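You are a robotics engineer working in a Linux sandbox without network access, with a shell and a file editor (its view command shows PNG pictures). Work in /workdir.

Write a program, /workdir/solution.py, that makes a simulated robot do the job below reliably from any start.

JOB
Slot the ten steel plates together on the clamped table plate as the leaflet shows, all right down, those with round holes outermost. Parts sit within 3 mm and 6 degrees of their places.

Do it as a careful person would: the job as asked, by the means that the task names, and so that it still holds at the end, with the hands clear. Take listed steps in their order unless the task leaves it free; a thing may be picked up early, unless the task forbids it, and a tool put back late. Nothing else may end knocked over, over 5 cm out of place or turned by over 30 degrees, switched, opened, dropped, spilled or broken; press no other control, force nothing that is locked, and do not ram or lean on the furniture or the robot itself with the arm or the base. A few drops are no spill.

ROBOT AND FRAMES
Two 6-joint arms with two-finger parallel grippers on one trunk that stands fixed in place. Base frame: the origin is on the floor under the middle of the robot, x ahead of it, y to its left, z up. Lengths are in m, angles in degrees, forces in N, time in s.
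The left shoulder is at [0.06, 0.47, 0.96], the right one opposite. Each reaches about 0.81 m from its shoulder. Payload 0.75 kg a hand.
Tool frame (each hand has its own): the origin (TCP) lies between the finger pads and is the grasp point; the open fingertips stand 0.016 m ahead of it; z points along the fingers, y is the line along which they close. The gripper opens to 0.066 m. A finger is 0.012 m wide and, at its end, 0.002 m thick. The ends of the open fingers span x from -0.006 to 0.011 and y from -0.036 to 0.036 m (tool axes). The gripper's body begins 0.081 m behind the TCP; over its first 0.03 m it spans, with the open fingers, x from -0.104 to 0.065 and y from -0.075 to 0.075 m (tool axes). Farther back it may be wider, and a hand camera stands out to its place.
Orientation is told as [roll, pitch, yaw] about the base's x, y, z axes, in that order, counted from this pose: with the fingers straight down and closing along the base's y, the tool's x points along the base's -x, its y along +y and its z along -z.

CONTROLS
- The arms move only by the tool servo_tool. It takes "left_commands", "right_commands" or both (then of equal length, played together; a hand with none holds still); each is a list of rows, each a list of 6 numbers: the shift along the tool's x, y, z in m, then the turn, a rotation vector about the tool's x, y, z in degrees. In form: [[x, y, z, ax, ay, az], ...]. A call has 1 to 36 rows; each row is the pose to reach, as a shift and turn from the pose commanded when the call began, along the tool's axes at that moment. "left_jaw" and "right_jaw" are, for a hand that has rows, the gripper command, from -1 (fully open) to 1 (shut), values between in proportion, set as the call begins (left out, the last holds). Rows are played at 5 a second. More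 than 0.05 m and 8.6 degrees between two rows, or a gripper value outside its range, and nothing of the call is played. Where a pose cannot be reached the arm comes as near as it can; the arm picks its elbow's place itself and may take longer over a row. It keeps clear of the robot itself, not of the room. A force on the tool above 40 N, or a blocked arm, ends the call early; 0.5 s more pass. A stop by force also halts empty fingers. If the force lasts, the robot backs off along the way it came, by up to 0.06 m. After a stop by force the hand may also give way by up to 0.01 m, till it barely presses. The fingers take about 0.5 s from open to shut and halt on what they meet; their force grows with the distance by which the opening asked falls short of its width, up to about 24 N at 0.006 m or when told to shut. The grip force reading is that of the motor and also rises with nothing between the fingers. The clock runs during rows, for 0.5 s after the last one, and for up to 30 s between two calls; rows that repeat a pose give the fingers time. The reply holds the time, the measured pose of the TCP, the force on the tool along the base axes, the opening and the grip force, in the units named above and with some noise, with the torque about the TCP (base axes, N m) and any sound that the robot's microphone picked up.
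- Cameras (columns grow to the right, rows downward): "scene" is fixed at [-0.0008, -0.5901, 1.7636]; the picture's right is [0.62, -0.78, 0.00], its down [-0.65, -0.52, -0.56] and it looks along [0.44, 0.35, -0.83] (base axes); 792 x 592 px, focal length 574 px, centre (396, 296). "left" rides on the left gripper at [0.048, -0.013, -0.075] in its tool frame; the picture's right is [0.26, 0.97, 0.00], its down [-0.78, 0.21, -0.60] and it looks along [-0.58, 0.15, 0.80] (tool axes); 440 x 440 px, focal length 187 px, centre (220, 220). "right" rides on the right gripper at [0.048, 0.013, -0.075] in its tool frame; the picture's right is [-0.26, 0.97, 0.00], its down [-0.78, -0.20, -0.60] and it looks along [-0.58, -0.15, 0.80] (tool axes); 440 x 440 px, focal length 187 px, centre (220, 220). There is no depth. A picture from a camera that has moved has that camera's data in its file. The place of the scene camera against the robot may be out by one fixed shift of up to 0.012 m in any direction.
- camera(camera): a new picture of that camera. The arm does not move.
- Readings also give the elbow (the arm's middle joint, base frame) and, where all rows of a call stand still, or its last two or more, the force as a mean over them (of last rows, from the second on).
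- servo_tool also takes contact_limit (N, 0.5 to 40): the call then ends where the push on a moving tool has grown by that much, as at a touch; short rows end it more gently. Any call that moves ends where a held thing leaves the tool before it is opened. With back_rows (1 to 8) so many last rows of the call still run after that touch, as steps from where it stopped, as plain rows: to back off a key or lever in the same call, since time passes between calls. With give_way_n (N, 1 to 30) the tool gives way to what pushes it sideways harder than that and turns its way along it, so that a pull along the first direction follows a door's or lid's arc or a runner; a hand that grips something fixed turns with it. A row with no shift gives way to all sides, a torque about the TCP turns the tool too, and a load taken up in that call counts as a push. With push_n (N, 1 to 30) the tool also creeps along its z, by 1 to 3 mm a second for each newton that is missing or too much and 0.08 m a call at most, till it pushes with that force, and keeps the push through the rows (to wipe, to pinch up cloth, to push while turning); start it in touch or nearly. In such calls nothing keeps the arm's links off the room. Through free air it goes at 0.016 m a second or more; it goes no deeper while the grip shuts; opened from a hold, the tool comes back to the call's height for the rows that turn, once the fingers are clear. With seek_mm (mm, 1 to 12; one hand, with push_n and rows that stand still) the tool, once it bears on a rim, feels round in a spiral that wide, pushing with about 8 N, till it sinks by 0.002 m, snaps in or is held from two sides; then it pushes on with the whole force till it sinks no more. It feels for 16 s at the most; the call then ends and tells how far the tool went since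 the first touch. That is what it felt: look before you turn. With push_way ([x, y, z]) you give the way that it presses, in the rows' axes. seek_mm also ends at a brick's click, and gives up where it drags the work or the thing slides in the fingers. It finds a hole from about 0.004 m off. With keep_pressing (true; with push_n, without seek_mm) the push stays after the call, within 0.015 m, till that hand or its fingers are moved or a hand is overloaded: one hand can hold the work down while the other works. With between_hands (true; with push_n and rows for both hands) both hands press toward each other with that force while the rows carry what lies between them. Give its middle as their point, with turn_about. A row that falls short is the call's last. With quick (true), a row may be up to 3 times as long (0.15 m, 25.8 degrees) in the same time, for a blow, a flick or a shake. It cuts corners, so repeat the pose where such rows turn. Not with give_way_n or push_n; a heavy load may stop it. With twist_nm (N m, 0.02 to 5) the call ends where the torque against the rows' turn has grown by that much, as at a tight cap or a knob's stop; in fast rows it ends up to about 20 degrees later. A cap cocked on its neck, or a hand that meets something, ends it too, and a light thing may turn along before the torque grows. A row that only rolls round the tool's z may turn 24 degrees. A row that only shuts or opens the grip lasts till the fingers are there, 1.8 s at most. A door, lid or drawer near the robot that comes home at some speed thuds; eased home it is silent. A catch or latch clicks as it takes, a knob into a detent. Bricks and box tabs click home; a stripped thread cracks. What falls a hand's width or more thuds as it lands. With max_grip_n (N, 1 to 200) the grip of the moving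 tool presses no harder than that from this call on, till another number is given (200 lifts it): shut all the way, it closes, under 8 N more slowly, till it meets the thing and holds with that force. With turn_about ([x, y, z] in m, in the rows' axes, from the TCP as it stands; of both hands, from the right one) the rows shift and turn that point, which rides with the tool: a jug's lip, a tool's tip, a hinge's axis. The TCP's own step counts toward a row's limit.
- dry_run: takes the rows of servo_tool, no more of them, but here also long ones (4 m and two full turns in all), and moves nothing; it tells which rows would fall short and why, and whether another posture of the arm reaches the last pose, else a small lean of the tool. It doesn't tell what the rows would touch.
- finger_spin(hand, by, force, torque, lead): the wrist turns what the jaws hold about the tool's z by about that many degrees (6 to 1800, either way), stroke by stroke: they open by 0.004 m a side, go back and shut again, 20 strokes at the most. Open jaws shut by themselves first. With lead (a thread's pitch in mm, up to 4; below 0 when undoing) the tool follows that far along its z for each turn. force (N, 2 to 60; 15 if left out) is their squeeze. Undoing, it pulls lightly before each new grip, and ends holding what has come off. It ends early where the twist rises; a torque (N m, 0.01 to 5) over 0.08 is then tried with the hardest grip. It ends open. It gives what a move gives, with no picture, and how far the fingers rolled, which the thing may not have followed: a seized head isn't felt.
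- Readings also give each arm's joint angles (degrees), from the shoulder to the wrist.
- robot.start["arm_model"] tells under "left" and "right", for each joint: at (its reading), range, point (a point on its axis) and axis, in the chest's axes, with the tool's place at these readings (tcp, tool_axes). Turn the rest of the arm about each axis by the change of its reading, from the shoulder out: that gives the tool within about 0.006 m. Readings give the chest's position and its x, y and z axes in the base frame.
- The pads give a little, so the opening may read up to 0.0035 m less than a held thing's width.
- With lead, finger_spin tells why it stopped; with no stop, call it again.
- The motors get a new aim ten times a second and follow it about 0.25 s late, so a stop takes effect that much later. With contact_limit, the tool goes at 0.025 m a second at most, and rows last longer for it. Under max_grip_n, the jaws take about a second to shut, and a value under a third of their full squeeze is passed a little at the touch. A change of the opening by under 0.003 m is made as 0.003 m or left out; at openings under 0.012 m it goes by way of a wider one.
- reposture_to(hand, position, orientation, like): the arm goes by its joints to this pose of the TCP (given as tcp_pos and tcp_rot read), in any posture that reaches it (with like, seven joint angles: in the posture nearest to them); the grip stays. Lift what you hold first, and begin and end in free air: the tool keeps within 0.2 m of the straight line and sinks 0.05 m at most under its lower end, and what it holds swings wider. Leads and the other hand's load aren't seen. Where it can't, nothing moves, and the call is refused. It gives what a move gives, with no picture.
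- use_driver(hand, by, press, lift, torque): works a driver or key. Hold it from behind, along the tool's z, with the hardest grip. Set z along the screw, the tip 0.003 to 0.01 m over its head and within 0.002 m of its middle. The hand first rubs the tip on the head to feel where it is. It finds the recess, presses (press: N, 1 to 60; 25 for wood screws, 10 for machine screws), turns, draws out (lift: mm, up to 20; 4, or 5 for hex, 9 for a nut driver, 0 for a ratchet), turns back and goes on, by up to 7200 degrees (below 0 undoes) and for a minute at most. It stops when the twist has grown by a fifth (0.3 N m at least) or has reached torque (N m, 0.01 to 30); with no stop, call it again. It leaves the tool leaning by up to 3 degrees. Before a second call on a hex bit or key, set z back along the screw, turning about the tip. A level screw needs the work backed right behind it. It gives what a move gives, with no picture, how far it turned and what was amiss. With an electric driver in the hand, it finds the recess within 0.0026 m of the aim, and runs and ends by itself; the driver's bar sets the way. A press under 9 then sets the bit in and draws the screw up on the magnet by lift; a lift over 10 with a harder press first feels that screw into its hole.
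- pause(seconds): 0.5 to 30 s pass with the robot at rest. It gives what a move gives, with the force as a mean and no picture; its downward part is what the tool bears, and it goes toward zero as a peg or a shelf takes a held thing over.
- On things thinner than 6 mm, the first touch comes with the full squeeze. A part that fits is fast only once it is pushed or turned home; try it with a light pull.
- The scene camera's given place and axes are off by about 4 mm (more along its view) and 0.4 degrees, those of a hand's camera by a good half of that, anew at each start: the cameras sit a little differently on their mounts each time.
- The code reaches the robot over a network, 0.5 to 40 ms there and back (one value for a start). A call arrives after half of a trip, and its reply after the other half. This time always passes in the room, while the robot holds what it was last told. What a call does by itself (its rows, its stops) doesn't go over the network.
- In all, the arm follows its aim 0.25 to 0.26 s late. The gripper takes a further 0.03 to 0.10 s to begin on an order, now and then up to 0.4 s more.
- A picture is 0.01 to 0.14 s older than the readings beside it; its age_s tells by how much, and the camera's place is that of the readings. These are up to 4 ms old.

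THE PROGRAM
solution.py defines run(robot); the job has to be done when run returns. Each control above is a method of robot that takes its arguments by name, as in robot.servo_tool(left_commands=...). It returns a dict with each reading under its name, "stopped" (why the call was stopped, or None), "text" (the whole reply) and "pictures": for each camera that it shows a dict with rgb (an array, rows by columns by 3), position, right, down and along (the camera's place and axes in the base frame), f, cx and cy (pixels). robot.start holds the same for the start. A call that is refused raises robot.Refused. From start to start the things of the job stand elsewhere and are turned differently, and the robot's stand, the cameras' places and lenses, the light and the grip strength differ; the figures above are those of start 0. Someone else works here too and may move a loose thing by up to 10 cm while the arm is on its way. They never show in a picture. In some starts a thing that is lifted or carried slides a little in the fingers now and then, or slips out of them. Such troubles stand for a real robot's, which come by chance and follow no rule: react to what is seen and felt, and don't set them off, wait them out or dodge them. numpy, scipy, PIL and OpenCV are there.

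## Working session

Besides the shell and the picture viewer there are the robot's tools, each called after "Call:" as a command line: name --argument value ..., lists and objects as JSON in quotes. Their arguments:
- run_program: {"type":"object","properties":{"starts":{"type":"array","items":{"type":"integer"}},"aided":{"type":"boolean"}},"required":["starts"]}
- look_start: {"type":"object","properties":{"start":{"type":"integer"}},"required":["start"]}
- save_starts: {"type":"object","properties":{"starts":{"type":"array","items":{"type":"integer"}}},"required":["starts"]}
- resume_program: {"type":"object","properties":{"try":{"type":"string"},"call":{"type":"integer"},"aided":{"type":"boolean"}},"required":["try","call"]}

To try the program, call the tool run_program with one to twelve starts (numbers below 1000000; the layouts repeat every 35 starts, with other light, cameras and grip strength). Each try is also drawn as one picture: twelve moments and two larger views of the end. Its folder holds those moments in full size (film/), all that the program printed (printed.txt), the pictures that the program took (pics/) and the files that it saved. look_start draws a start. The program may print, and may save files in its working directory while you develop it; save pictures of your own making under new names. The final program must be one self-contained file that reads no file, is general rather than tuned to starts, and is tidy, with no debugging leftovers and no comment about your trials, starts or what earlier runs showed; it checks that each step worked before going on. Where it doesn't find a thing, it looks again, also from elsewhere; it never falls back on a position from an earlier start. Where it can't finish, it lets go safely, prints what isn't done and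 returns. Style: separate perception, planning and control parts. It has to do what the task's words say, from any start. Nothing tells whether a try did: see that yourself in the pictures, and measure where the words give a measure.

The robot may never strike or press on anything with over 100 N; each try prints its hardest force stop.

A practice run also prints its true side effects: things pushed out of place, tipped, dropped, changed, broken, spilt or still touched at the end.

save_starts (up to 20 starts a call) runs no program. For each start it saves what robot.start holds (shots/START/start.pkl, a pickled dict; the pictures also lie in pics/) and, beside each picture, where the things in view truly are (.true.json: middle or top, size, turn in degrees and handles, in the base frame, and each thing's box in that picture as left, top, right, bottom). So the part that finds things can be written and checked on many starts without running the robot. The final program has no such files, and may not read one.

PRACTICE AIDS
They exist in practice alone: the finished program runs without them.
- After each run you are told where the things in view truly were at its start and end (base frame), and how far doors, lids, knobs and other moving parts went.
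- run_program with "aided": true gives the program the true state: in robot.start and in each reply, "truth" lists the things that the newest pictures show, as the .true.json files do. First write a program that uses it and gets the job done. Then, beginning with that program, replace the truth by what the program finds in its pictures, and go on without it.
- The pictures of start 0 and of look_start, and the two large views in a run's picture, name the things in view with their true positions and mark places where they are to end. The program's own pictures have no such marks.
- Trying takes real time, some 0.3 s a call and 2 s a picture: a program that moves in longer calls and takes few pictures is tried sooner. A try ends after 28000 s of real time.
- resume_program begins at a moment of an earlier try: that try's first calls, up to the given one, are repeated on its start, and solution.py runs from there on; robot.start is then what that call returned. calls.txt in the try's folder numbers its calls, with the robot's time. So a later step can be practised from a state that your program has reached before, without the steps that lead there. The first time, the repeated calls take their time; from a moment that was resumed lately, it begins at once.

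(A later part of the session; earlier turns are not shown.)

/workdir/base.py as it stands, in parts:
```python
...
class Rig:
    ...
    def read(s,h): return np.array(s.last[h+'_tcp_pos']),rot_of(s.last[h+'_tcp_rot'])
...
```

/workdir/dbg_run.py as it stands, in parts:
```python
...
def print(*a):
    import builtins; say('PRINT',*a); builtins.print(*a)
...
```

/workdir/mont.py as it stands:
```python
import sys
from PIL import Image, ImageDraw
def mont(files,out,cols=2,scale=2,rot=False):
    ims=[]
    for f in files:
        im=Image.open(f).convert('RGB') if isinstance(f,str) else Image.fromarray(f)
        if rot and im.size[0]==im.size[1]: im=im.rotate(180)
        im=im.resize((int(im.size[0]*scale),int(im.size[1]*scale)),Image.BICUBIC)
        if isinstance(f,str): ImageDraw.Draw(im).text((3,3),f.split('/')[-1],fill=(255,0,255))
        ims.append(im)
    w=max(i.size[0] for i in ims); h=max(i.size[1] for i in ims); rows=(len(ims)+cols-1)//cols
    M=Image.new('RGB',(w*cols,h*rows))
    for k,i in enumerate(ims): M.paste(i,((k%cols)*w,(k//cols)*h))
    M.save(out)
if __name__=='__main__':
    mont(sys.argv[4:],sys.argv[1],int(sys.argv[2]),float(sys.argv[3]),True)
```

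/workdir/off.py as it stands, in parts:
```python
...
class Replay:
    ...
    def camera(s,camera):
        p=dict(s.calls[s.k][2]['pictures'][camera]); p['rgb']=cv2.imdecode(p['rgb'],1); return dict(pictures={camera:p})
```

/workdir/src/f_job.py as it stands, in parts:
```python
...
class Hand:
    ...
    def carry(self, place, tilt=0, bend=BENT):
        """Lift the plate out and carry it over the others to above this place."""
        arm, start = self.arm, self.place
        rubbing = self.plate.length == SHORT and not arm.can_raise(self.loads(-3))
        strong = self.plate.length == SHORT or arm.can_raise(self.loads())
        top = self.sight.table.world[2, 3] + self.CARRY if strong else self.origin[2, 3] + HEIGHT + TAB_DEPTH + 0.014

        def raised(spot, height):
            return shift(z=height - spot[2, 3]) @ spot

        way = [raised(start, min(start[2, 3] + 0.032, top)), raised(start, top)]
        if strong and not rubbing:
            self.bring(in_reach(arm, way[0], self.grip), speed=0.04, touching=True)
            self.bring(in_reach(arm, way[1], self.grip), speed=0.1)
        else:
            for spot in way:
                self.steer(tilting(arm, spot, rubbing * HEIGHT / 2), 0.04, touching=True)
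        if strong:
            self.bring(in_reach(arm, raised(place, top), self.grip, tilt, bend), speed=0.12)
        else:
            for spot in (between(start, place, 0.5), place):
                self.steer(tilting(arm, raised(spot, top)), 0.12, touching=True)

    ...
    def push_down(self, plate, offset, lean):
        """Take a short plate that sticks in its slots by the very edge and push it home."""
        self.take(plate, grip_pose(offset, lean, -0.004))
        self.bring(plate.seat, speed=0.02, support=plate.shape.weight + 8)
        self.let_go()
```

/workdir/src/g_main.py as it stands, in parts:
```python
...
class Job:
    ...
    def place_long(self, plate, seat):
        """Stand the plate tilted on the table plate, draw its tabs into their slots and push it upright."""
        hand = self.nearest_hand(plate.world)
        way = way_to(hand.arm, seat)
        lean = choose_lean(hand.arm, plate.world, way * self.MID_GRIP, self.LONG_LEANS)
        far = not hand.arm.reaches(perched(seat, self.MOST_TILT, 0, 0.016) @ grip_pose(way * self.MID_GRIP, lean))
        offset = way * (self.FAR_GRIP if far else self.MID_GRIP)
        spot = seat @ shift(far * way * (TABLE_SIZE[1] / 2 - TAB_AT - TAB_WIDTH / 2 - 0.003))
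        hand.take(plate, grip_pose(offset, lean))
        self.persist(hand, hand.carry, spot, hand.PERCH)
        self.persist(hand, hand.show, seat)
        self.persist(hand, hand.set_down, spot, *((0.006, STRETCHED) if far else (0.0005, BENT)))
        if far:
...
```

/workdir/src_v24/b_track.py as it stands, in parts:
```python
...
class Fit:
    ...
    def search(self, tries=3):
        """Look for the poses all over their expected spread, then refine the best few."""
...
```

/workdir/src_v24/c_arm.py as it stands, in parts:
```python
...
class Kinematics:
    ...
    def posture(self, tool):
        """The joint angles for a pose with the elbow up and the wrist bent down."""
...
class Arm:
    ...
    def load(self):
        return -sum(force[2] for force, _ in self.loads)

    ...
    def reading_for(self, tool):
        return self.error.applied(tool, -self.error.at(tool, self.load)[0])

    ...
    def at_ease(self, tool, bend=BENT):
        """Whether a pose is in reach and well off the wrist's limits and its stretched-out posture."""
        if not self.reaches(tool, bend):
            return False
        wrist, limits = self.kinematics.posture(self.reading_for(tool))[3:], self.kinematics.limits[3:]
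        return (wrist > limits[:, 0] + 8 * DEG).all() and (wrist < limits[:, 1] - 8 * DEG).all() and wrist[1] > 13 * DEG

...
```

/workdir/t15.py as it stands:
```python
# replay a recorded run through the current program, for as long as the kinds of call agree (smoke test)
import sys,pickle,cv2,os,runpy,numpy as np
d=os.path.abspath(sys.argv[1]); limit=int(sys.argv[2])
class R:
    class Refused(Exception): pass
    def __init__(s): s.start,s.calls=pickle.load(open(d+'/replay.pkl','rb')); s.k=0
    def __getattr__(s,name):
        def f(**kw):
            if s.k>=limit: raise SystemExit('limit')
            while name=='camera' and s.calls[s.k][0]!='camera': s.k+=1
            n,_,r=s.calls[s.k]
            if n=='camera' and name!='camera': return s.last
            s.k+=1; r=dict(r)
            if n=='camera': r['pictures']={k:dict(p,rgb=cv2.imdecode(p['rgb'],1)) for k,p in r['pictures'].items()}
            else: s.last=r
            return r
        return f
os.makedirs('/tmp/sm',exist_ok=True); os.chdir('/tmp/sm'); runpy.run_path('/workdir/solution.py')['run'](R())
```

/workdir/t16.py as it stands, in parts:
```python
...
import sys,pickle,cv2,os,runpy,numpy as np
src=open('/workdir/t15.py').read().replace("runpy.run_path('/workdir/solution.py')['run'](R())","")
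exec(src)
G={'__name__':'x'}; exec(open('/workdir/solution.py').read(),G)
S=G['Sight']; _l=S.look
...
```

```bash
cd /workdir && cat > an12.py <<'E'
import glob,pickle,sys,numpy as np
for d in sorted(glob.glob(sys.argv[1])):
    try: start,calls=pickle.load(open(d+'/replay.pkl','rb'))
    except Exception as e: continue
    for k,(n,kw,r) in enumerate(calls):
        if r.get('stopped'):
            h='left' if 'left_commands' in kw or kw.get('hand')=='left' else 'right'
            print(d,k+1,r['stopped'][:90])
            for j in range(k-4,k+1):
                q=calls[j][2]
                if calls[j][0]!='camera': print('     ',j+1,calls[j][0],len(calls[j][1].get(h+'_commands',[])),'t',q['time_s'],q[h+'_tcp_pos'],q[h+'_tcp_rot'],'w',q[h+'_width'],'g',q[h+'_gripper_force'],q.get('sound',''),[ (a,b) for a,b in q.items() if 'sound' in a or 'hear' in a])
E
timeout 500 python3 an12.py 'runs/02[1-5]_*' | cut -c1-200
```

```text
runs/022_start10 194 stopped in row 2 (left hand): the force on the tool changed by as much as was asked; the c
      190 servo_tool 10 t 336.4 [0.6313, 0.2787, 0.8757] [-1.5, 54.6, 84.6] w 0.0038 g 24.4  []
      191 servo_tool 10 t 338.9 [0.6085, 0.4279, 0.8717] [6.0, 55.0, 90.5] w 0.0038 g 25.4  []
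      194 servo_tool 2 t 344.0 [0.6058, 0.4295, 0.8197] [5.9, 55.5, 90.3] w 0.0038 g 25.3  []
runs/022_start10 292 stopped in row 9 (left hand): the held thing left the tool; the commanded pose is now the 
      288 reposture_to 0 t 540.7 [0.6361, 0.1013, 0.8126] [-19.0, 30.0, 76.6] w 0.0038 g 25.1  []
      289 servo_tool 7 t 542.6 [0.6392, 0.0984, 0.8543] [-19.0, 30.9, 76.8] w 0.0034 g 24.7  []
      290 servo_tool 7 t 544.5 [0.6392, 0.0988, 0.9011] [-19.8, 31.2, 76.6] w 0.0038 g 25.1  []
      291 servo_tool 11 t 547.3 [0.631, 0.28, 0.8634] [5.7, 32.2, 89.4] w 0.0034 g 25.1  []
      292 servo_tool 11 t 550.1 [0.6214, 0.4485, 0.8998] [8.1, 31.4, 90.7] w 0.0 g 20.1  []
runs/022_start10 293 stopped in row 1 (left hand): the force on the tool changed by as much as was asked; the c
      289 servo_tool 7 t 542.6 [0.6392, 0.0984, 0.8543] [-19.0, 30.9, 76.8] w 0.0034 g 24.7  []
      290 servo_tool 7 t 544.5 [0.6392, 0.0988, 0.9011] [-19.8, 31.2, 76.6] w 0.0038 g 25.1  []
      291 servo_tool 11 t 547.3 [0.631, 0.28, 0.8634] [5.7, 32.2, 89.4] w 0.0034 g 25.1  []
      292 servo_tool 11 t 550.1 [0.6214, 0.4485, 0.8998] [8.1, 31.4, 90.7] w 0.0 g 20.1  []
      293 servo_tool 2 t 551.1 [0.6197, 0.4485, 0.8884] [9.4, 31.5, 91.5] w 0.0 g 19.9  []
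runs/022_start25 122 stopped in row 7 (left hand): the held thing left the tool; the commanded pose is now the 
      118 servo_tool 6 t 223.2 [0.613, 0.3455, 0.8253] [6.0, 37.1, 100.2] w 0.0197 g 0.0  []
      120 servo_tool 6 t 226.0 [0.6142, 0.346, 0.8074] [5.2, 37.3, 99.5] w 0.0197 g 0.1  []
      121 servo_tool 5 t 227.7 [0.6144, 0.346, 0.8072] [5.2, 37.3, 99.7] w 0.0038 g 33.0  []
      122 servo_tool 7 t 229.9 [0.6179, 0.3461, 0.8492] [4.0, 37.5, 99.0] w 0.0 g 25.6  []
runs/022_start25 267 stopped in row 7 (right hand): the held thing left the tool; the commanded pose is now the
      263 servo_tool 6 t 482.7 [0.5363, -0.413, 0.814] [0.7, 25.8, 178.9] w 0.0201 g 0.2  []
      265 servo_tool 6 t 485.4 [0.5352, -0.4136, 0.7943] [0.7, 25.7, 178.8] w 0.0201 g 0.1  []
      266 servo_tool 5 t 487.1 [0.5352, -0.4123, 0.7937] [0.3, 25.7, 178.7] w 0.0037 g 33.0  []
      267 servo_tool 8 t 489.4 [0.5367, -0.4119, 0.8321] [0.0, 26.7, 178.6] w 0.0 g 25.0  []
runs/024_start13 259 stopped in row 7 (right hand): the held thing left the tool; the commanded pose is now the
      255 servo_tool 6 t 465.8 [0.5319, -0.3062, 0.8143] [7.4, 33.1, -167.7] w 0.0196 g 0.0  []
      257 servo_tool 6 t 468.6 [0.5329, -0.3048, 0.7955] [7.2, 33.4, -167.4] w 0.0196 g 0.0  []
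      258 servo_tool 5 t 470.3 [0.5323, -0.3038, 0.7955] [7.2, 33.2, -167.2] w 0.0037 g 30.0  []
      259 servo_tool 7 t 472.4 [0.5336, -0.3027, 0.8309] [6.7, 33.6, -167.7] w 0.0 g 22.7  []
runs/024_start19 461 stopped in row 7 (right hand): the held thing left the tool; the commanded pose is now the
      457 servo_tool 6 t 777.7 [0.5351, -0.3627, 0.8082] [2.0, 25.1, -178.2] w 0.0197 g 0.2  []
      459 servo_tool 6 t 780.3 [0.5355, -0.3623, 0.79] [1.9, 25.0, -178.3] w 0.0197 g 0.0  []
      460 servo_tool 5 t 782.1 [0.536, -0.3625, 0.7901] [2.1, 25.3, -178.3] w 0.0038 g 33.3  []
      461 servo_tool 7 t 784.2 [0.539, -0.3611, 0.8267] [1.9, 25.6, -178.3] w 0.0 g 25.3  []
runs/025_start17 481 stopped in row 9 (right hand): the held thing left the tool; the commanded pose is now the
      477 servo_tool 6 t 797.6 [0.5318, -0.3616, 0.7948] [1.0, 27.1, -177.7] w 0.0197 g 0.0  []
      478 servo_tool 5 t 799.4 [0.5316, -0.3614, 0.7944] [0.9, 27.0, -177.7] w 0.0038 g 31.3  []
      479 servo_tool 8 t 801.5 [0.5326, -0.3613, 0.8276] [1.0, 27.1, -177.8] w 0.0035 g 31.0  []
      480 servo_tool 7 t 803.5 [0.5323, -0.3619, 0.8859] [1.0, 27.6, -177.9] w 0.0035 g 31.0  []
      481 servo_tool 14 t 806.3 [0.533, -0.1897, 0.8846] [0.5, 27.9, -178.2] w 0.0 g 24.0  []
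runs/025_start17 556 stopped in row 4 (right hand): the held thing left the tool; the commanded pose is now the
      552 servo_tool 2 t 1024.3 [0.5418, -0.2622, 0.8127] [2.2, 40.4, -175.9] w 0.02 g 0.1  []
      553 servo_tool 2 t 1025.3 [0.5418, -0.2625, 0.8124] [2.1, 40.1, -175.6] w 0.02 g 0.0  []
      554 servo_tool 2 t 1026.2 [0.5416, -0.2638, 0.8124] [1.7, 39.8, -175.5] w 0.0203 g 0.0  []
      555 servo_tool 5 t 1028.0 [0.5414, -0.2659, 0.8118] [1.9, 39.6, -175.6] w 0.0035 g 31.0  []
      556 servo_tool 9 t 1029.8 [0.5425, -0.2672, 0.8226] [1.8, 39.6, -175.4] w 0.0 g 23.3  []
runs/025_start20 594 stopped in row 6 (right hand): the held thing left the tool; the commanded pose is now the
      590 servo_tool 6 t 1027.4 [0.5307, -0.184, 0.8187] [-1.8, 41.6, 178.3] w 0.0196 g 0.0  []
      592 servo_tool 6 t 1030.2 [0.5307, -0.1838, 0.7982] [-2.1, 41.7, 178.0] w 0.0196 g 0.1  []
      593 servo_tool 5 t 1031.9 [0.5309, -0.1844, 0.7976] [-2.2, 41.9, 177.9] w 0.0035 g 33.3  []
      594 servo_tool 9 t 1034.1 [0.5348, -0.1808, 0.8248] [11.1, 42.3, -173.6] w 0.0 g 26.1  []
runs/025_start20 732 stopped in row 8 (right hand): the held thing left the tool; the commanded pose is now the
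      728 servo_tool 6 t 1277.7 [0.5335, -0.2766, 0.8186] [-2.2, 37.1, 177.8] w 0.0204 g 0.0  []
      730 servo_tool 6 t 1280.4 [0.5329, -0.2771, 0.8001] [-2.3, 37.2, 177.9] w 0.0204 g 0.1  []
      731 servo_tool 5 t 1282.2 [0.5327, -0.2773, 0.7997] [-2.2, 37.1, 178.0] w 0.0035 g 33.3  []
      732 servo_tool 8 t 1284.7 [0.5356, -0.2756, 0.8377] [-2.5, 37.7, 178.0] w 0.0 g 25.8  []
runs/025_start23 180 stopped in row 3 (left hand): the held thing left the tool; the commanded pose is now the 
      178 servo_tool 0 t 673.8 [0.6597, 0.1895, 0.8059] [-5.8, 34.9, 94.1] w 0.0136 g 3.9  []
      179 reposture_to 0 t 675.4 [0.6598, 0.1895, 0.8058] [-5.7, 34.9, 94.1] w 0.0136 g 4.8  []
      180 servo_tool 15 t 676.8 [0.6571, 0.1893, 0.8058] [-5.1, 34.6, 94.1] w 0.0117 g 0.1  []
```

```bash
cd /workdir && ls runs/025_start17/film; python3 mont.py v/a.png 2 0.8 runs/025_start17/f094_right.jpg runs/025_start17/f101_right.jpg runs/025_start17/f102_right.jpg runs/025_start17/f103_right.jpg
```

```text
00_0s.png
01_45s.png
02_110s.png
03_159s.png
04_223s.png
05_313s.png
06_392s.png
07_540s.png
08_742s.png
09_926s.png
10_1098s.png
11_1256s.png
```

View /workdir/v/a.png

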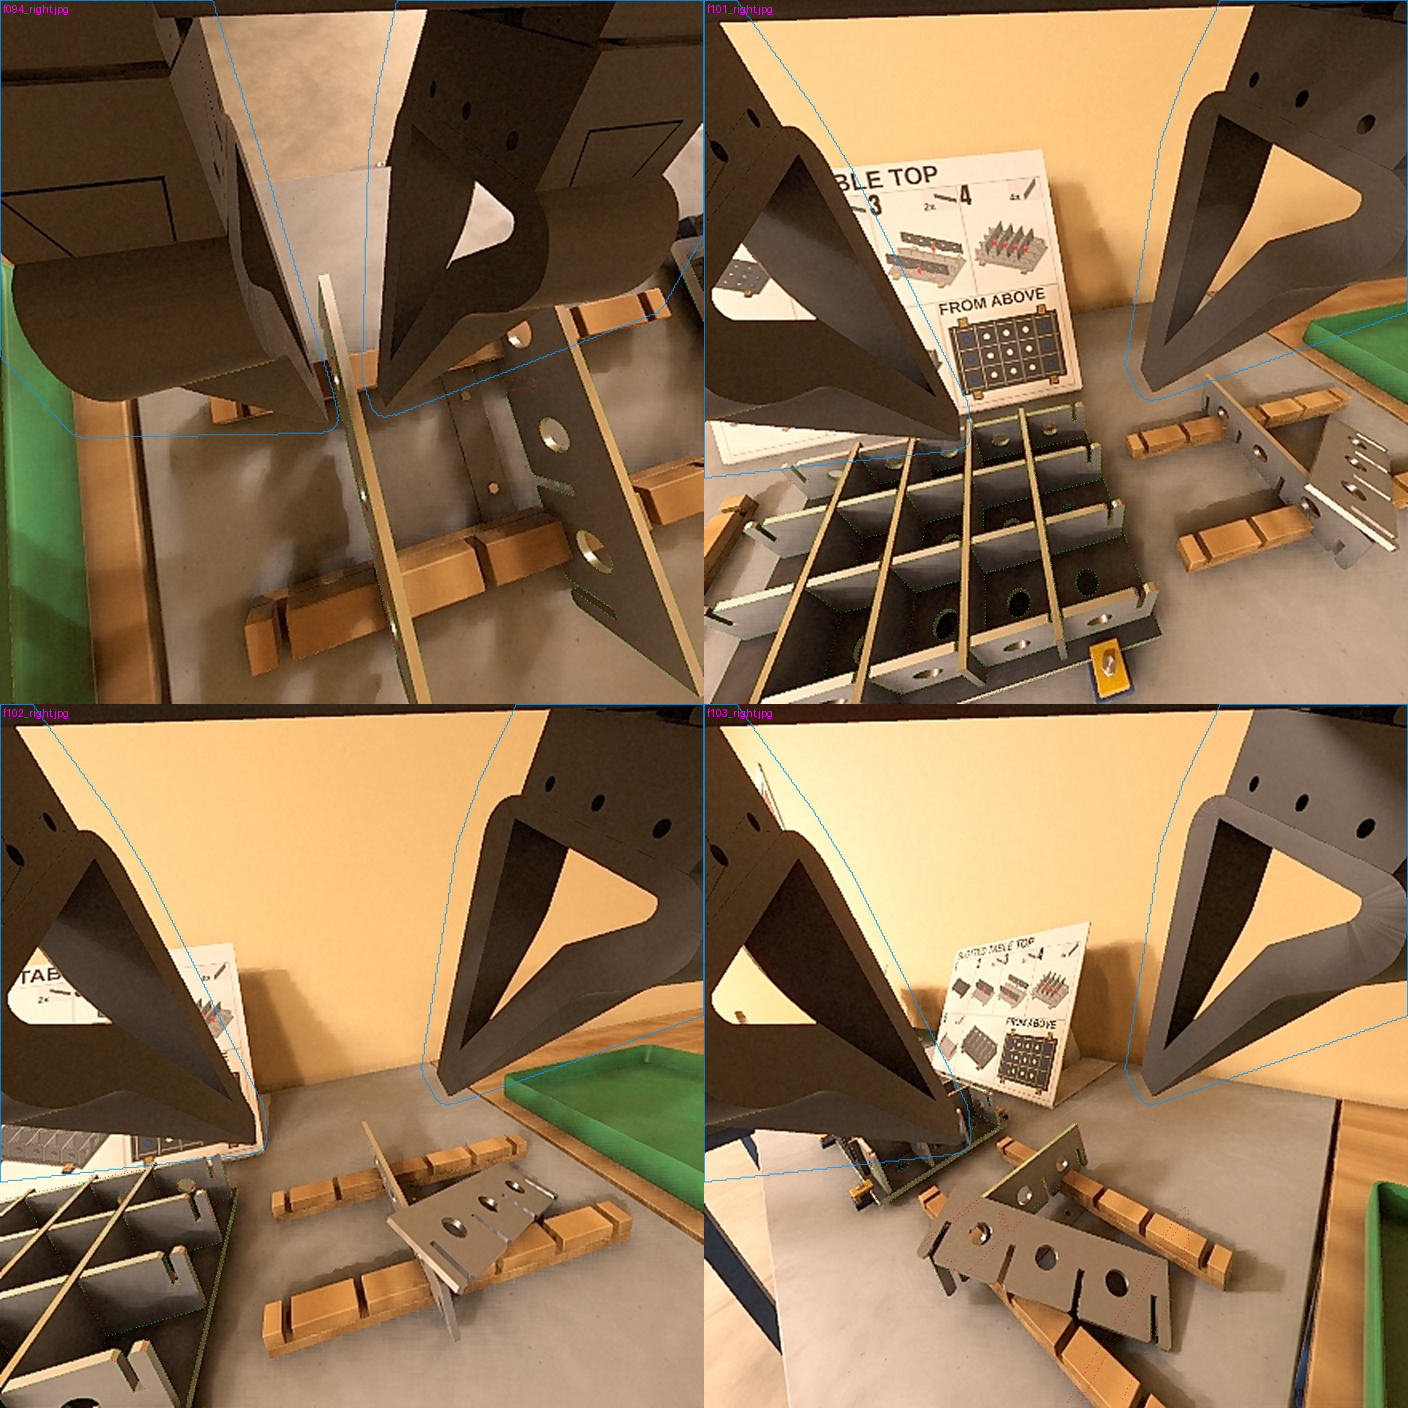

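```bash
cd /workdir && cat > an13.py <<'E'
import glob,re,sys,numpy as np
for d in sorted(glob.glob(sys.argv[1])):
    try: L=open(d+'/log.txt').read().split('\n')
    except: continue
    out=[];step='';fresh=False
    for l in L:
        if l.startswith('> '):
            step=l.split()[1]
            if step=='carry': fresh=True
        m=re.search(r'plate moved \[([^\]]*)\]',l)
        if m and step in('carry','set_down','pass_level','align','slot_in'):
            v=np.array(m.group(1).split(),float)
            if fresh and step=='carry': out.append('%.0f/%.1f'%(v[2],v[4]))
            elif abs(v[2])>2.5 or abs(v[4])>2: out.append('(%s %.0f/%.1f)'%(step[:4],v[2],v[4]))
            fresh=False
    if out: print(d[5:],' '.join(out))
E
python3 an13.py 'runs/02[2-5]_*'; grep -n "STOPPED\|PRINT\|=== plate\|SURVEY" runs/025_start20/log.txt | cut -c1-120
```

```text
022_start10 0/0.0 1/-0.1 -3/-2.9 (carr -4/-2.7) -0/-0.2 -2/-2.7
022_start11 -1/-0.5 -0/-0.2 -0/-0.5
022_start25 -0/-0.3 -2/-4.4 (set_ -3/-1.2) -2/-2.2 -4/-2.4 -4/2.8 (carr -4/6.2) (alig 2/2.8) -3/2.3 0/0.3 -2/-0.6 -1/1.0 -1/0.6 -1/1.0 -2/0.8
022_start4 2/-1.0 -0/0.0 -2/-0.8 (set_ -3/0.4)
022_start9 0/-0.5 -0/0.5 -2/-2.7 -2/-0.5 -2/0.3 -1/-0.4 -0/0.9 -1/-0.2 0/-0.1 -0/-0.2 (alig -2/3.1) -2/-0.1 (pass 3/-0.1) 1/-0.4
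024_start10 0/-0.1 0/0.1 -2/-2.0 -0/0.0 -4/0.9 -1/-0.3 1/-0.2 -1/-0.2 1/-0.4 -0/-0.1 -1/0.1 -1/-0.1 1/0.7
024_start11 -0/-0.6 -1/-1.6 1/-0.2 -2/-1.5 -0/-0.4 -1/-0.9 -0/0.5 -0/-0.5 -0/0.5 0/-0.2 -1/0.3 0/-0.2 -0/0.3
024_start13 1/-0.0 -2/-1.0 -3/-2.8 -0/0.0 -3/0.6 -1/0.3 0/-0.0 -1/-0.3 0/0.1 -1/0.1 -2/0.2 -1/-0.3 0/0.4
024_start19 0/0.2 -0/0.2 -2/-4.4 -1/-1.0 -3/2.6 -1/-0.5 0/0.7 -1/-0.6 1/-0.3 -2/2.5 (alig -2/2.1) -2/0.1 -0/-0.6 1/0.2 (alig -0/2.3)
024_start4 -0/0.1 0/0.2 -0/0.6 -4/-1.1 -0/0.0 2/0.8 (set_ -2/-4.4) (set_ -5/-4.7) (set_ -5/-4.8)
024_start9 0/-0.5 -0/0.3 -0/-0.7 -1/-0.6 -3/0.2 -2/-0.3 1/0.1 0/-0.4 1/0.1 -0/-0.3 -2/-0.3 0/-0.5 1/1.0
025_start15 0/-0.4 0/-0.2 -1/-2.9 -0/-0.6
025_start17 0/0.1 -1/-0.4 -2/-3.9 -1/-2.7 -0/0.1 -1/-0.2 -1/0.3 -1/-0.1 -1/0.4 -1/0.1
025_start18 1/-0.6 0/-0.3 -0/0.1 -1/0.1 -2/-0.1 -2/-0.4 -0/0.0 -1/-0.4 0/-0.0 -0/-0.2 -4/-0.3 -1/-0.7 1/0.3
025_start20 -0/-0.2 -1/-0.4 -0/-0.6 -2/-0.2 -0/-0.4 -4/2.7 (carr -5/2.9) -1/0.3 1/-0.0 0/-0.4 1/-0.3 -2/0.3 -1/0.1
025_start21 -0/0.5 0/-0.2 -0/-0.4 0/0.7 -2/-0.0 -1/-0.4 1/-0.1 -0/-0.2 0/-0.2 0/-0.4 -0/0.1 0/-0.3 0/0.0
025_start22 -1/-0.9 0/-0.2 0/-0.1 -0/-0.7 -2/0.0 -0/-0.2 1/-0.3 -0/0.0 0/-0.3 -0/0.1 -0/-0.2 -0/-0.1 1/0.1
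025_start23 4/0.5 (set_ -3/-3.6) -1/-0.5 0/-0.3 -3/-4.3 (carr -3/-4.5) (carr -3/-4.6)
025_start4 0/-0.6 0/0.2 1/-0.2 -0/-0.0 -4/0.3 -1/-0.5 1/-0.2 0/-0.5 1/0.2 0/-0.4 -1/0.1 0/-0.6 0/0.7
10:SURVEY True table [-1.2 -2.7 -4.9  0.   0.  -0.2]
21:=== plate [0.66 0.31 0.74] to [0.6  0.   0.75] call 23
69:=== plate [0.5  0.31 0.74] to [0.55 0.   0.75] call 62
143:=== plate [0.61 0.31 0.74] to [0.65 0.   0.75] call 124
181:PRINT Looking again, since a long plate got away from the fingers
201:SURVEY True table [-1.2 -2.7 -4.9  0.   0.  -0.2]
210:=== plate [0.65 0.07 0.76] to [0.65 0.   0.75] call 186
327:=== plate [0.55 0.31 0.74] to [0.5  0.   0.75] call 288
379:=== plate [ 0.58 -0.42  0.74] to [ 0.58 -0.07  0.75] call 330
380:PRINT Looking again, since the right hand has no good grip on a plate
401:SURVEY True table [-1.2 -2.7 -4.9  0.   0.  -0.2]
408:=== plate [ 0.58 -0.42  0.74] to [ 0.58 -0.07  0.75] call 358
463:=== plate [ 0.58 -0.33  0.74] to [0.58 0.08 0.75] call 402
582:=== plate [ 0.58 -0.23  0.74] to [0.58 0.03 0.75] call 508
667:=== plate [ 0.58 -0.19  0.74] to [ 0.58 -0.02  0.75] call 584
678:   STOPPED call 594 time_s: 1034.1
690:PRINT Looking again, since the right arm was stopped: stopped in row 6 (right hand): the held thing left the tool; t
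711:SURVEY True table [-1.2 -2.7 -4.9  0.   0.  -0.2]
715:=== plate [ 0.58 -0.19  0.74] to [ 0.58 -0.02  0.75] call 624
775:=== plate [ 0.58 -0.37  0.74] to [ 0.58 -0.12  0.75] call 675
834:=== plate [ 0.58 -0.28  0.74] to [0.58 0.13 0.75] call 725
845:   STOPPED call 732 time_s: 1284.7
857:PRINT Looking again, since the right arm was stopped: stopped in row 8 (right hand): the held thing left the tool; t
878:SURVEY False table [-1.2 -2.7 -4.9  0.   0.  -0.2]
886:SURVEY False table [-1.2 -2.7 -4.9  0.   0.  -0.2]
896:SURVEY False table [-1.2 -2.7 -4.9  0.   0.  -0.2]
907:SURVEY False table [-1.2 -2.7 -4.9  0.   0.  -0.2]
914:SURVEY False table [-1.2 -2.7 -4.9  0.   0.  -0.2]
924:SURVEY False table [-1.2 -2.7 -4.9  0.   0.  -0.2]
926:PRINT Giving up, since the next plate is not found standing
929:PRINT Not done: 1 plates are not slotted in, and 0 are not right down.
```

```bash
cd /workdir && sed -n 667,680p runs/025_start20/log.txt | cut -c1-200; sed -n 857,925p runs/025_start20/log.txt | grep -v "^#\|^>" | cut -c1-200; grep -n "^#1[0-9][0-9] .* r surprise" runs/025_start20/log.txt | tail -22 | cut -c1-80 | head -8
```

```text
=== plate [ 0.58 -0.19  0.74] to [ 0.58 -0.02  0.75] call 584
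> reach_for c586
   go r [-0.5  1.4 -0.5 -0.3  0.2 -0. ] q [ 40.  33.  97. -60.  29. -90.] F [1.5, 1.7, 3.5] w 0.0196
#133 c589  r surprise [ 1.3  0.2  0.3  0.1 -0.1 -0.1] sup 0.46
      plate moved [-0.2  0.1  0.1  0.  -0.  -0. ] sup [0.53] off [   0.1 -165.4   -4.6   -0.1   -0.1   -0.1] ERR [ 0.  -0.4  1.4] yaw -0.1 tilt 0.1/0
   go r [-0.3  0.7 -0.7 -0.3  0.2  0.2] q [ 40.  35.  98. -65.  28. -85.] F [-0.9, 0.4, 3.7] w 0.0196
#134 c591  r surprise [ 0.1  0.3  0.1  0.  -0.1 -0.1] sup 0.50
      plate moved [ 0.1  0.1 -0.2  0.1  0.1 -0. ] sup [0.56] off [   0.1 -165.3   -4.8   -0.     0.    -0.1] ERR [ 0.2 -0.3  1.2] yaw -0.1 tilt 0.0/0
   go r [-0.5  1.  -1.  -0.1 -0.   0. ] q [ 40.  38.  98. -70.  26. -79.] F [0.9, 1.0, 2.5] w 0.0196
> close_on c592
> carry c593
   STOPPED call 594 time_s: 1034.1
left_tcp_pos: [0.4048, 0.304, 0.9899]
left_tcp_rot: [-2.4, 0.8, -28.7]
PRINT Looking again, since the right arm was stopped: stopped in row 8 (right hand): the held thing left the tool; the commanded pose is now the measured one
   go r [ 2.3  0.8 10.7  0.5 -1.1 -0. ] q [  28.   18.  105.  -40.   26. -119.] F [0.7, 0.0, -6.0] w 0.013
   FAULT [0.58 0.13 0.75] [ 0.  0. 14.  0.  0.  0.]
SURVEY False table [-1.2 -2.7 -4.9  0.   0.  -0.2]
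    0.17 False [ 636.3 -472.8  739.8] yaw 179.7 holes 0.11 [0.   0.   0.   0.   0.35 0.27 0.65 0.32]
SURVEY False table [-1.2 -2.7 -4.9  0.   0.  -0.2]
    0.17 False [ 566.8 -283.5  747.6] yaw 0.0 holes 0.15 [0.   0.   0.   0.   0.25 0.35 0.32 0.35 0.   0.49 0.4  0.35 0.39]
SURVEY False table [-1.2 -2.7 -4.9  0.   0.  -0.2]
    0.17 False [ 566.9 -283.5  747.6] yaw 0.1 holes 0.16 [0.   0.   0.   0.   0.25 0.36 0.31 0.36 0.   0.49 0.4  0.34 0.38 0.   0.   0.   0.26 0.57 0.34 0.39]
SURVEY False table [-1.2 -2.7 -4.9  0.   0.  -0.2]
SURVEY False table [-1.2 -2.7 -4.9  0.   0.  -0.2]
    0.17 False [ 567.3 -283.2  748.2] yaw 0.0 holes 0.14 [0.   0.   0.   0.   0.26 0.36 0.36 0.   0.48 0.4  0.34 0.38]
SURVEY False table [-1.2 -2.7 -4.9  0.   0.  -0.2]
    0.17 False [ 567.4 -283.5  747.6] yaw 0.1 holes 0.13 [0.   0.   0.   0.   0.26 0.36 0.36 0.   0.55 0.39 0.33 0.38 0.   0.   0.   0.27 0.53 0.35 0.43]
810:#167 c705  r surprise [-0.1  0.1 -0.1 -0.   0.   0. ] sup 0.45 l surprise [-
812:#168 c707  r surprise [-0.1  0.1 -0.  -0.   0.   0. ] sup 0.44 l surprise [0
816:#169 c710  r surprise [-0.2  0.3 -0.   0.  -0.   0.1] sup 0.43 l surprise [-
818:#170 c712  r surprise [-0.2  0.2 -0.1  0.  -0.   0. ] sup 0.42 l surprise [-
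820:#171 c714  r surprise [-0.2  0.1 -0.   0.  -0.   0. ] sup 0.43 l surprise [-
825:#172 c718  r surprise [-0.1 -0.  -0.   0.  -0.1  0.1] sup 0.44 l surprise [-
831:#173 c723  r surprise [-0.1 -0.2 -0.4  0.2  0.1  0.1] sup 0.42 l surprise [-
837:#174 c727  r surprise [-0.1 -0.2 -0.3  0.1 -0.2 -0.1] sup 0.53
```

```bash
cd /workdir && grep -n "^#18[0-9] " runs/025_start20/log.txt | cut -c1-80; python3 mont.py v/a.png 2 0.8 runs/025_start20/f18[2-5]_right.jpg
```

```text
872:#180 c750  l surprise [-0.  -0.   0.1 -0.1  0.  -0.1] sup 0.61
873:#181 c752  l surprise [-0.1 -0.3  0.   0.2  0.  -0.2] sup 0.71
874:#182 c755  r surprise [ 0.4 -0.  -0.1  0.1  0.1  0.1] sup 0.51
875:#183 c757  r surprise [ 0.4 -0.5  0.9  0.   0.2  0. ] sup 0.49
876:#184 c759  r surprise [-0.2 -0.1  0.1  0.   0.   0.2] sup 0.44
877:#185 c761  r surprise [ 0.   0.3  0.2 -0.1  0.  -0.2] sup 0.49
880:#186 c764  l surprise [-0.1  2.1 -0.2  0.5  0.4  0.4] sup 0.71
881:#187 c766  l surprise [-0.1  0.8 -0.8  0.4  0.3  0.1] sup 0.56
882:#188 c768 DROPPED VIEW 
883:#189 c771  r surprise [-1.  -1.3 -1.8  0.2  0.3  0. ] sup 0.41
```

View /workdir/v/a.png

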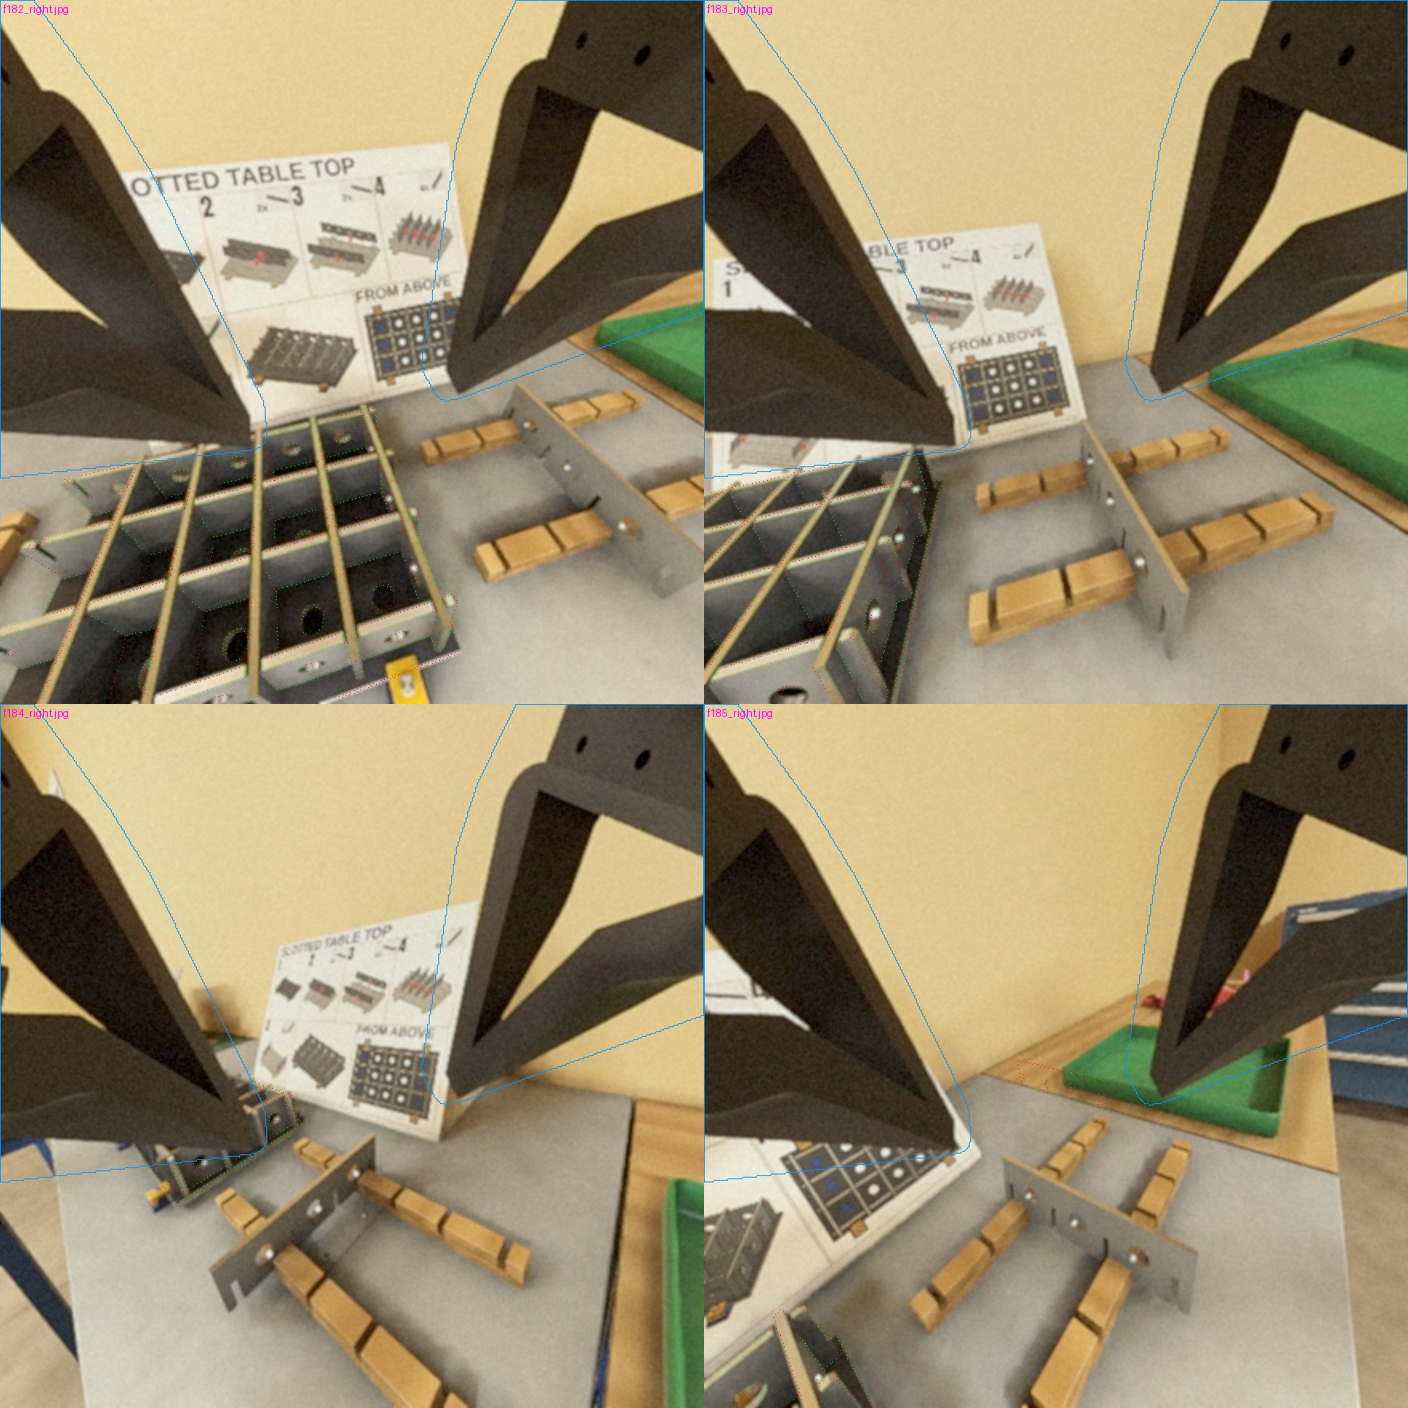

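```bash
cd /workdir && cp -r src src_v25 && cat > t17.py <<'E'
import sys,pickle,cv2,os,runpy,numpy as np
src=open('/workdir/t15.py').read().replace("runpy.run_path('/workdir/solution.py')['run'](R())","")
exec(src)
G={'__name__':'x'}; exec(open('/workdir/solution.py').read(),G)
_c=G['choose_lean']
def choose(arm,place,offset,leans):
    if abs(offset)>0.04:
        for lean in np.sign(offset)*np.array([42,37,32,26,22,18,14]):
            grip=G['grip_pose'](offset,lean)
            tools=[G['in_reach'](arm,G['shift'](z=h)@place,grip)@grip for h in (0,0.09)]
            print(lean,[np.degrees(arm.kinematics.posture(arm.reading_for(t))).round(0) for t in tools],[arm.at_ease(t) for t in tools])
        print(np.degrees(arm.kinematics.limits).T); os._exit(0)
    return _c(arm,place,offset,leans)
G['choose_lean']=choose
G['run'](R())
E
cp solution.py /tmp/sol25.py; OMP_NUM_THREADS=1 timeout 400 python3 -u t17.py runs/025_start15 600; grep -n "^47[6-9]\|^48[01]" runs/025_start17/calls.txt | cut -c1-150
cat > solution.py <<'E'
import pickle
def run(robot):
    out=[robot.start]
    out.append(robot.camera(camera='right'))
    out.append(robot.camera(camera='scene'))
    out.append(robot.servo_tool(right_commands=[[0.0,0,-0.0,0,0,0]]))
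    pickle.dump(out,open('out.pkl','wb'))
    for o in out:
        t=o.get('truth')
        if t:
            t=t if isinstance(t,list) else t.get('things',[])
            print([(a['name'],a.get('centre'),a.get('tilt')) for a in t if 'short holed' in a['name']])
E
```

```text
-42.0 [array([   9.,   27.,  122., -150.,   11.,  -24.]), array([   9.,   13.,  120.,  -45.,    8., -129.])] [np.False_, np.False_]
-37.0 [array([   8.,   26.,  119., -108.,    5.,  -66.]), array([   8.,   13.,  116.,  -20.,   15., -154.])] [np.False_, np.True_]
-32.0 [array([   8.,   27.,  115.,  -33.,    8., -141.]), array([   8.,   14.,  113.,  -11.,   22., -163.])] [np.False_, np.True_]
-26.0 [array([   8.,   27.,  111.,  -12.,   17., -162.]), array([   8.,   16.,  108.,   -7.,   31., -168.])] [np.True_, np.False_]
-22.0 [array([   7.,   28.,  108.,   -7.,   23., -167.]), array([   7.,   18.,  104.,   -5.,   37., -170.])] [np.True_, np.False_]
-18.0 [array([   7.,   29.,  104.,   -5.,   29., -169.]), array([   7.,   19.,  100.,   -3.,   43., -171.])] [np.False_, np.False_]
-14.0 [array([   7.,   31.,  101.,   -3.,   35., -171.]), array([   7.,   21.,   97.,   -2.,   49., -172.])] [np.False_, np.False_]
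[[-175. -104.    2. -175. -105. -175.]
 [ 175.   70.  178.  175.  126.  175.]]
476:476 795.0 s camera
477:477 797.6 s servo_tool
478:478 799.4 s servo_tool
479:479 801.5 s servo_tool
480:480 803.5 s servo_tool
481:481 806.3 s servo_tool
```

Call:
resume_program --try "runs/025_start17" --call 479 --aided true

```text
start 17: the program ran to its end; ended at 802 s after 3 calls; force stops 0; side effects: slot short is still touched; picture: runs/026_start17/film.png
truly, at the start (base frame, m): long holed plate middle [0.606, 0.31, 0.77], turned -90.0 degrees; long plain rib middle [0.502, 0.31, 0.77], turned -90.0 degrees; long plain rib middle [0.658, 0.31, 0.77], turned -90.0 degrees; long holed plate middle [0.554, 0.31, 0.77], turned -90.0 degrees; short holed plate middle [0.58, -0.277, 0.773], turned 0.0 degrees; short plain rib middle [0.58, -0.185, 0.773], turned 0.0 degrees; short plain rib middle [0.58, -0.231, 0.773], turned 0.0 degrees; short plain rib middle [0.58, -0.323, 0.773], turned 0.0 degrees; short plain rib middle [0.58, -0.415, 0.773], turned 0.0 degrees; short holed plate middle [0.58, -0.369, 0.773], turned 0.0 degrees; green tray middle [0.6, -0.625, 0.757], turned -90.0 degrees
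truly, at the end (base frame, m): long holed plate middle [0.655, 0.005, 0.776], turned -90.0 degrees; long plain rib middle [0.555, 0.005, 0.776], turned -90.0 degrees; long plain rib middle [0.605, 0.005, 0.776], turned -90.0 degrees; long holed plate middle [0.505, 0.006, 0.776], turned -90.0 degrees; short holed plate middle [0.58, -0.277, 0.773], turned 0.0 degrees; short plain rib middle [0.58, -0.02, 0.779], turned 0.0 degrees; short plain rib middle [0.58, 0.03, 0.779], turned 0.0 degrees; short plain rib middle [0.58, 0.08, 0.779], turned 0.0 degrees; short plain rib middle [0.58, -0.07, 0.779], turned 0.0 degrees; short holed plate middle [0.574, -0.368, 0.782], turned 0.0 degrees; green tray middle [0.6, -0.625, 0.757], turned -90.0 degrees; red tray middle [0.48, 0.67, 0.752], turned -90.0 degrees
[('short holed plate', [0.58, -0.277, 0.773], 0), ('short holed plate', [0.574, -0.368, 0.782], 8)]
[('short holed plate', [0.58, -0.277, 0.773], 0), ('short holed plate', [0.574, -0.368, 0.782], 8)]
[('short holed plate', [0.58, -0.277, 0.773], 0), ('short holed plate', [0.574, -0.368, 0.782], 8)]
[('short holed plate', [0.58, -0.277, 0.773], 0), ('short holed plate', [0.574, -0.368, 0.782], 8)]
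```

Call:
resume_program --try "runs/025_start17" --call 480 --aided true

```text
start 17: the program ran to its end; ended at 804 s after 3 calls; force stops 0; side effects: slot short is still touched; picture: runs/027_start17/film.png
truly, at the start (base frame, m): long holed plate middle [0.606, 0.31, 0.77], turned -90.0 degrees; long plain rib middle [0.502, 0.31, 0.77], turned -90.0 degrees; long plain rib middle [0.658, 0.31, 0.77], turned -90.0 degrees; long holed plate middle [0.554, 0.31, 0.77], turned -90.0 degrees; short holed plate middle [0.58, -0.277, 0.773], turned 0.0 degrees; short plain rib middle [0.58, -0.185, 0.773], turned 0.0 degrees; short plain rib middle [0.58, -0.231, 0.773], turned 0.0 degrees; short plain rib middle [0.58, -0.323, 0.773], turned 0.0 degrees; short plain rib middle [0.58, -0.415, 0.773], turned 0.0 degrees; short holed plate middle [0.58, -0.369, 0.773], turned 0.0 degrees; green tray middle [0.6, -0.625, 0.757], turned -90.0 degrees
truly, at the end (base frame, m): long holed plate middle [0.655, 0.005, 0.776], turned -90.0 degrees; long plain rib middle [0.555, 0.005, 0.776], turned -90.0 degrees; long plain rib middle [0.605, 0.005, 0.776], turned -90.0 degrees; long holed plate middle [0.505, 0.006, 0.776], turned -90.0 degrees; short holed plate middle [0.58, -0.277, 0.773], turned 0.0 degrees; short plain rib middle [0.58, -0.02, 0.779], turned 0.0 degrees; short plain rib middle [0.58, 0.03, 0.779], turned 0.0 degrees; short plain rib middle [0.58, 0.08, 0.779], turned 0.0 degrees; short plain rib middle [0.58, -0.07, 0.779], turned 0.0 degrees; short holed plate middle [0.557, -0.367, 0.828], turned 0.0 degrees; green tray middle [0.6, -0.625, 0.757], turned -90.0 degrees; red tray middle [0.48, 0.67, 0.752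], turned -90.0 degrees
[('short holed plate', [0.58, -0.277, 0.773], 0), ('short holed plate', [0.557, -0.367, 0.828], 34)]
[('short holed plate', [0.58, -0.277, 0.773], 0), ('short holed plate', [0.557, -0.367, 0.828], 34)]
[('short holed plate', [0.58, -0.277, 0.773], 0), ('short holed plate', [0.557, -0.367, 0.828], 34)]
[('short holed plate', [0.58, -0.277, 0.773], 0), ('short holed plate', [0.557, -0.367, 0.828], 34)]
```

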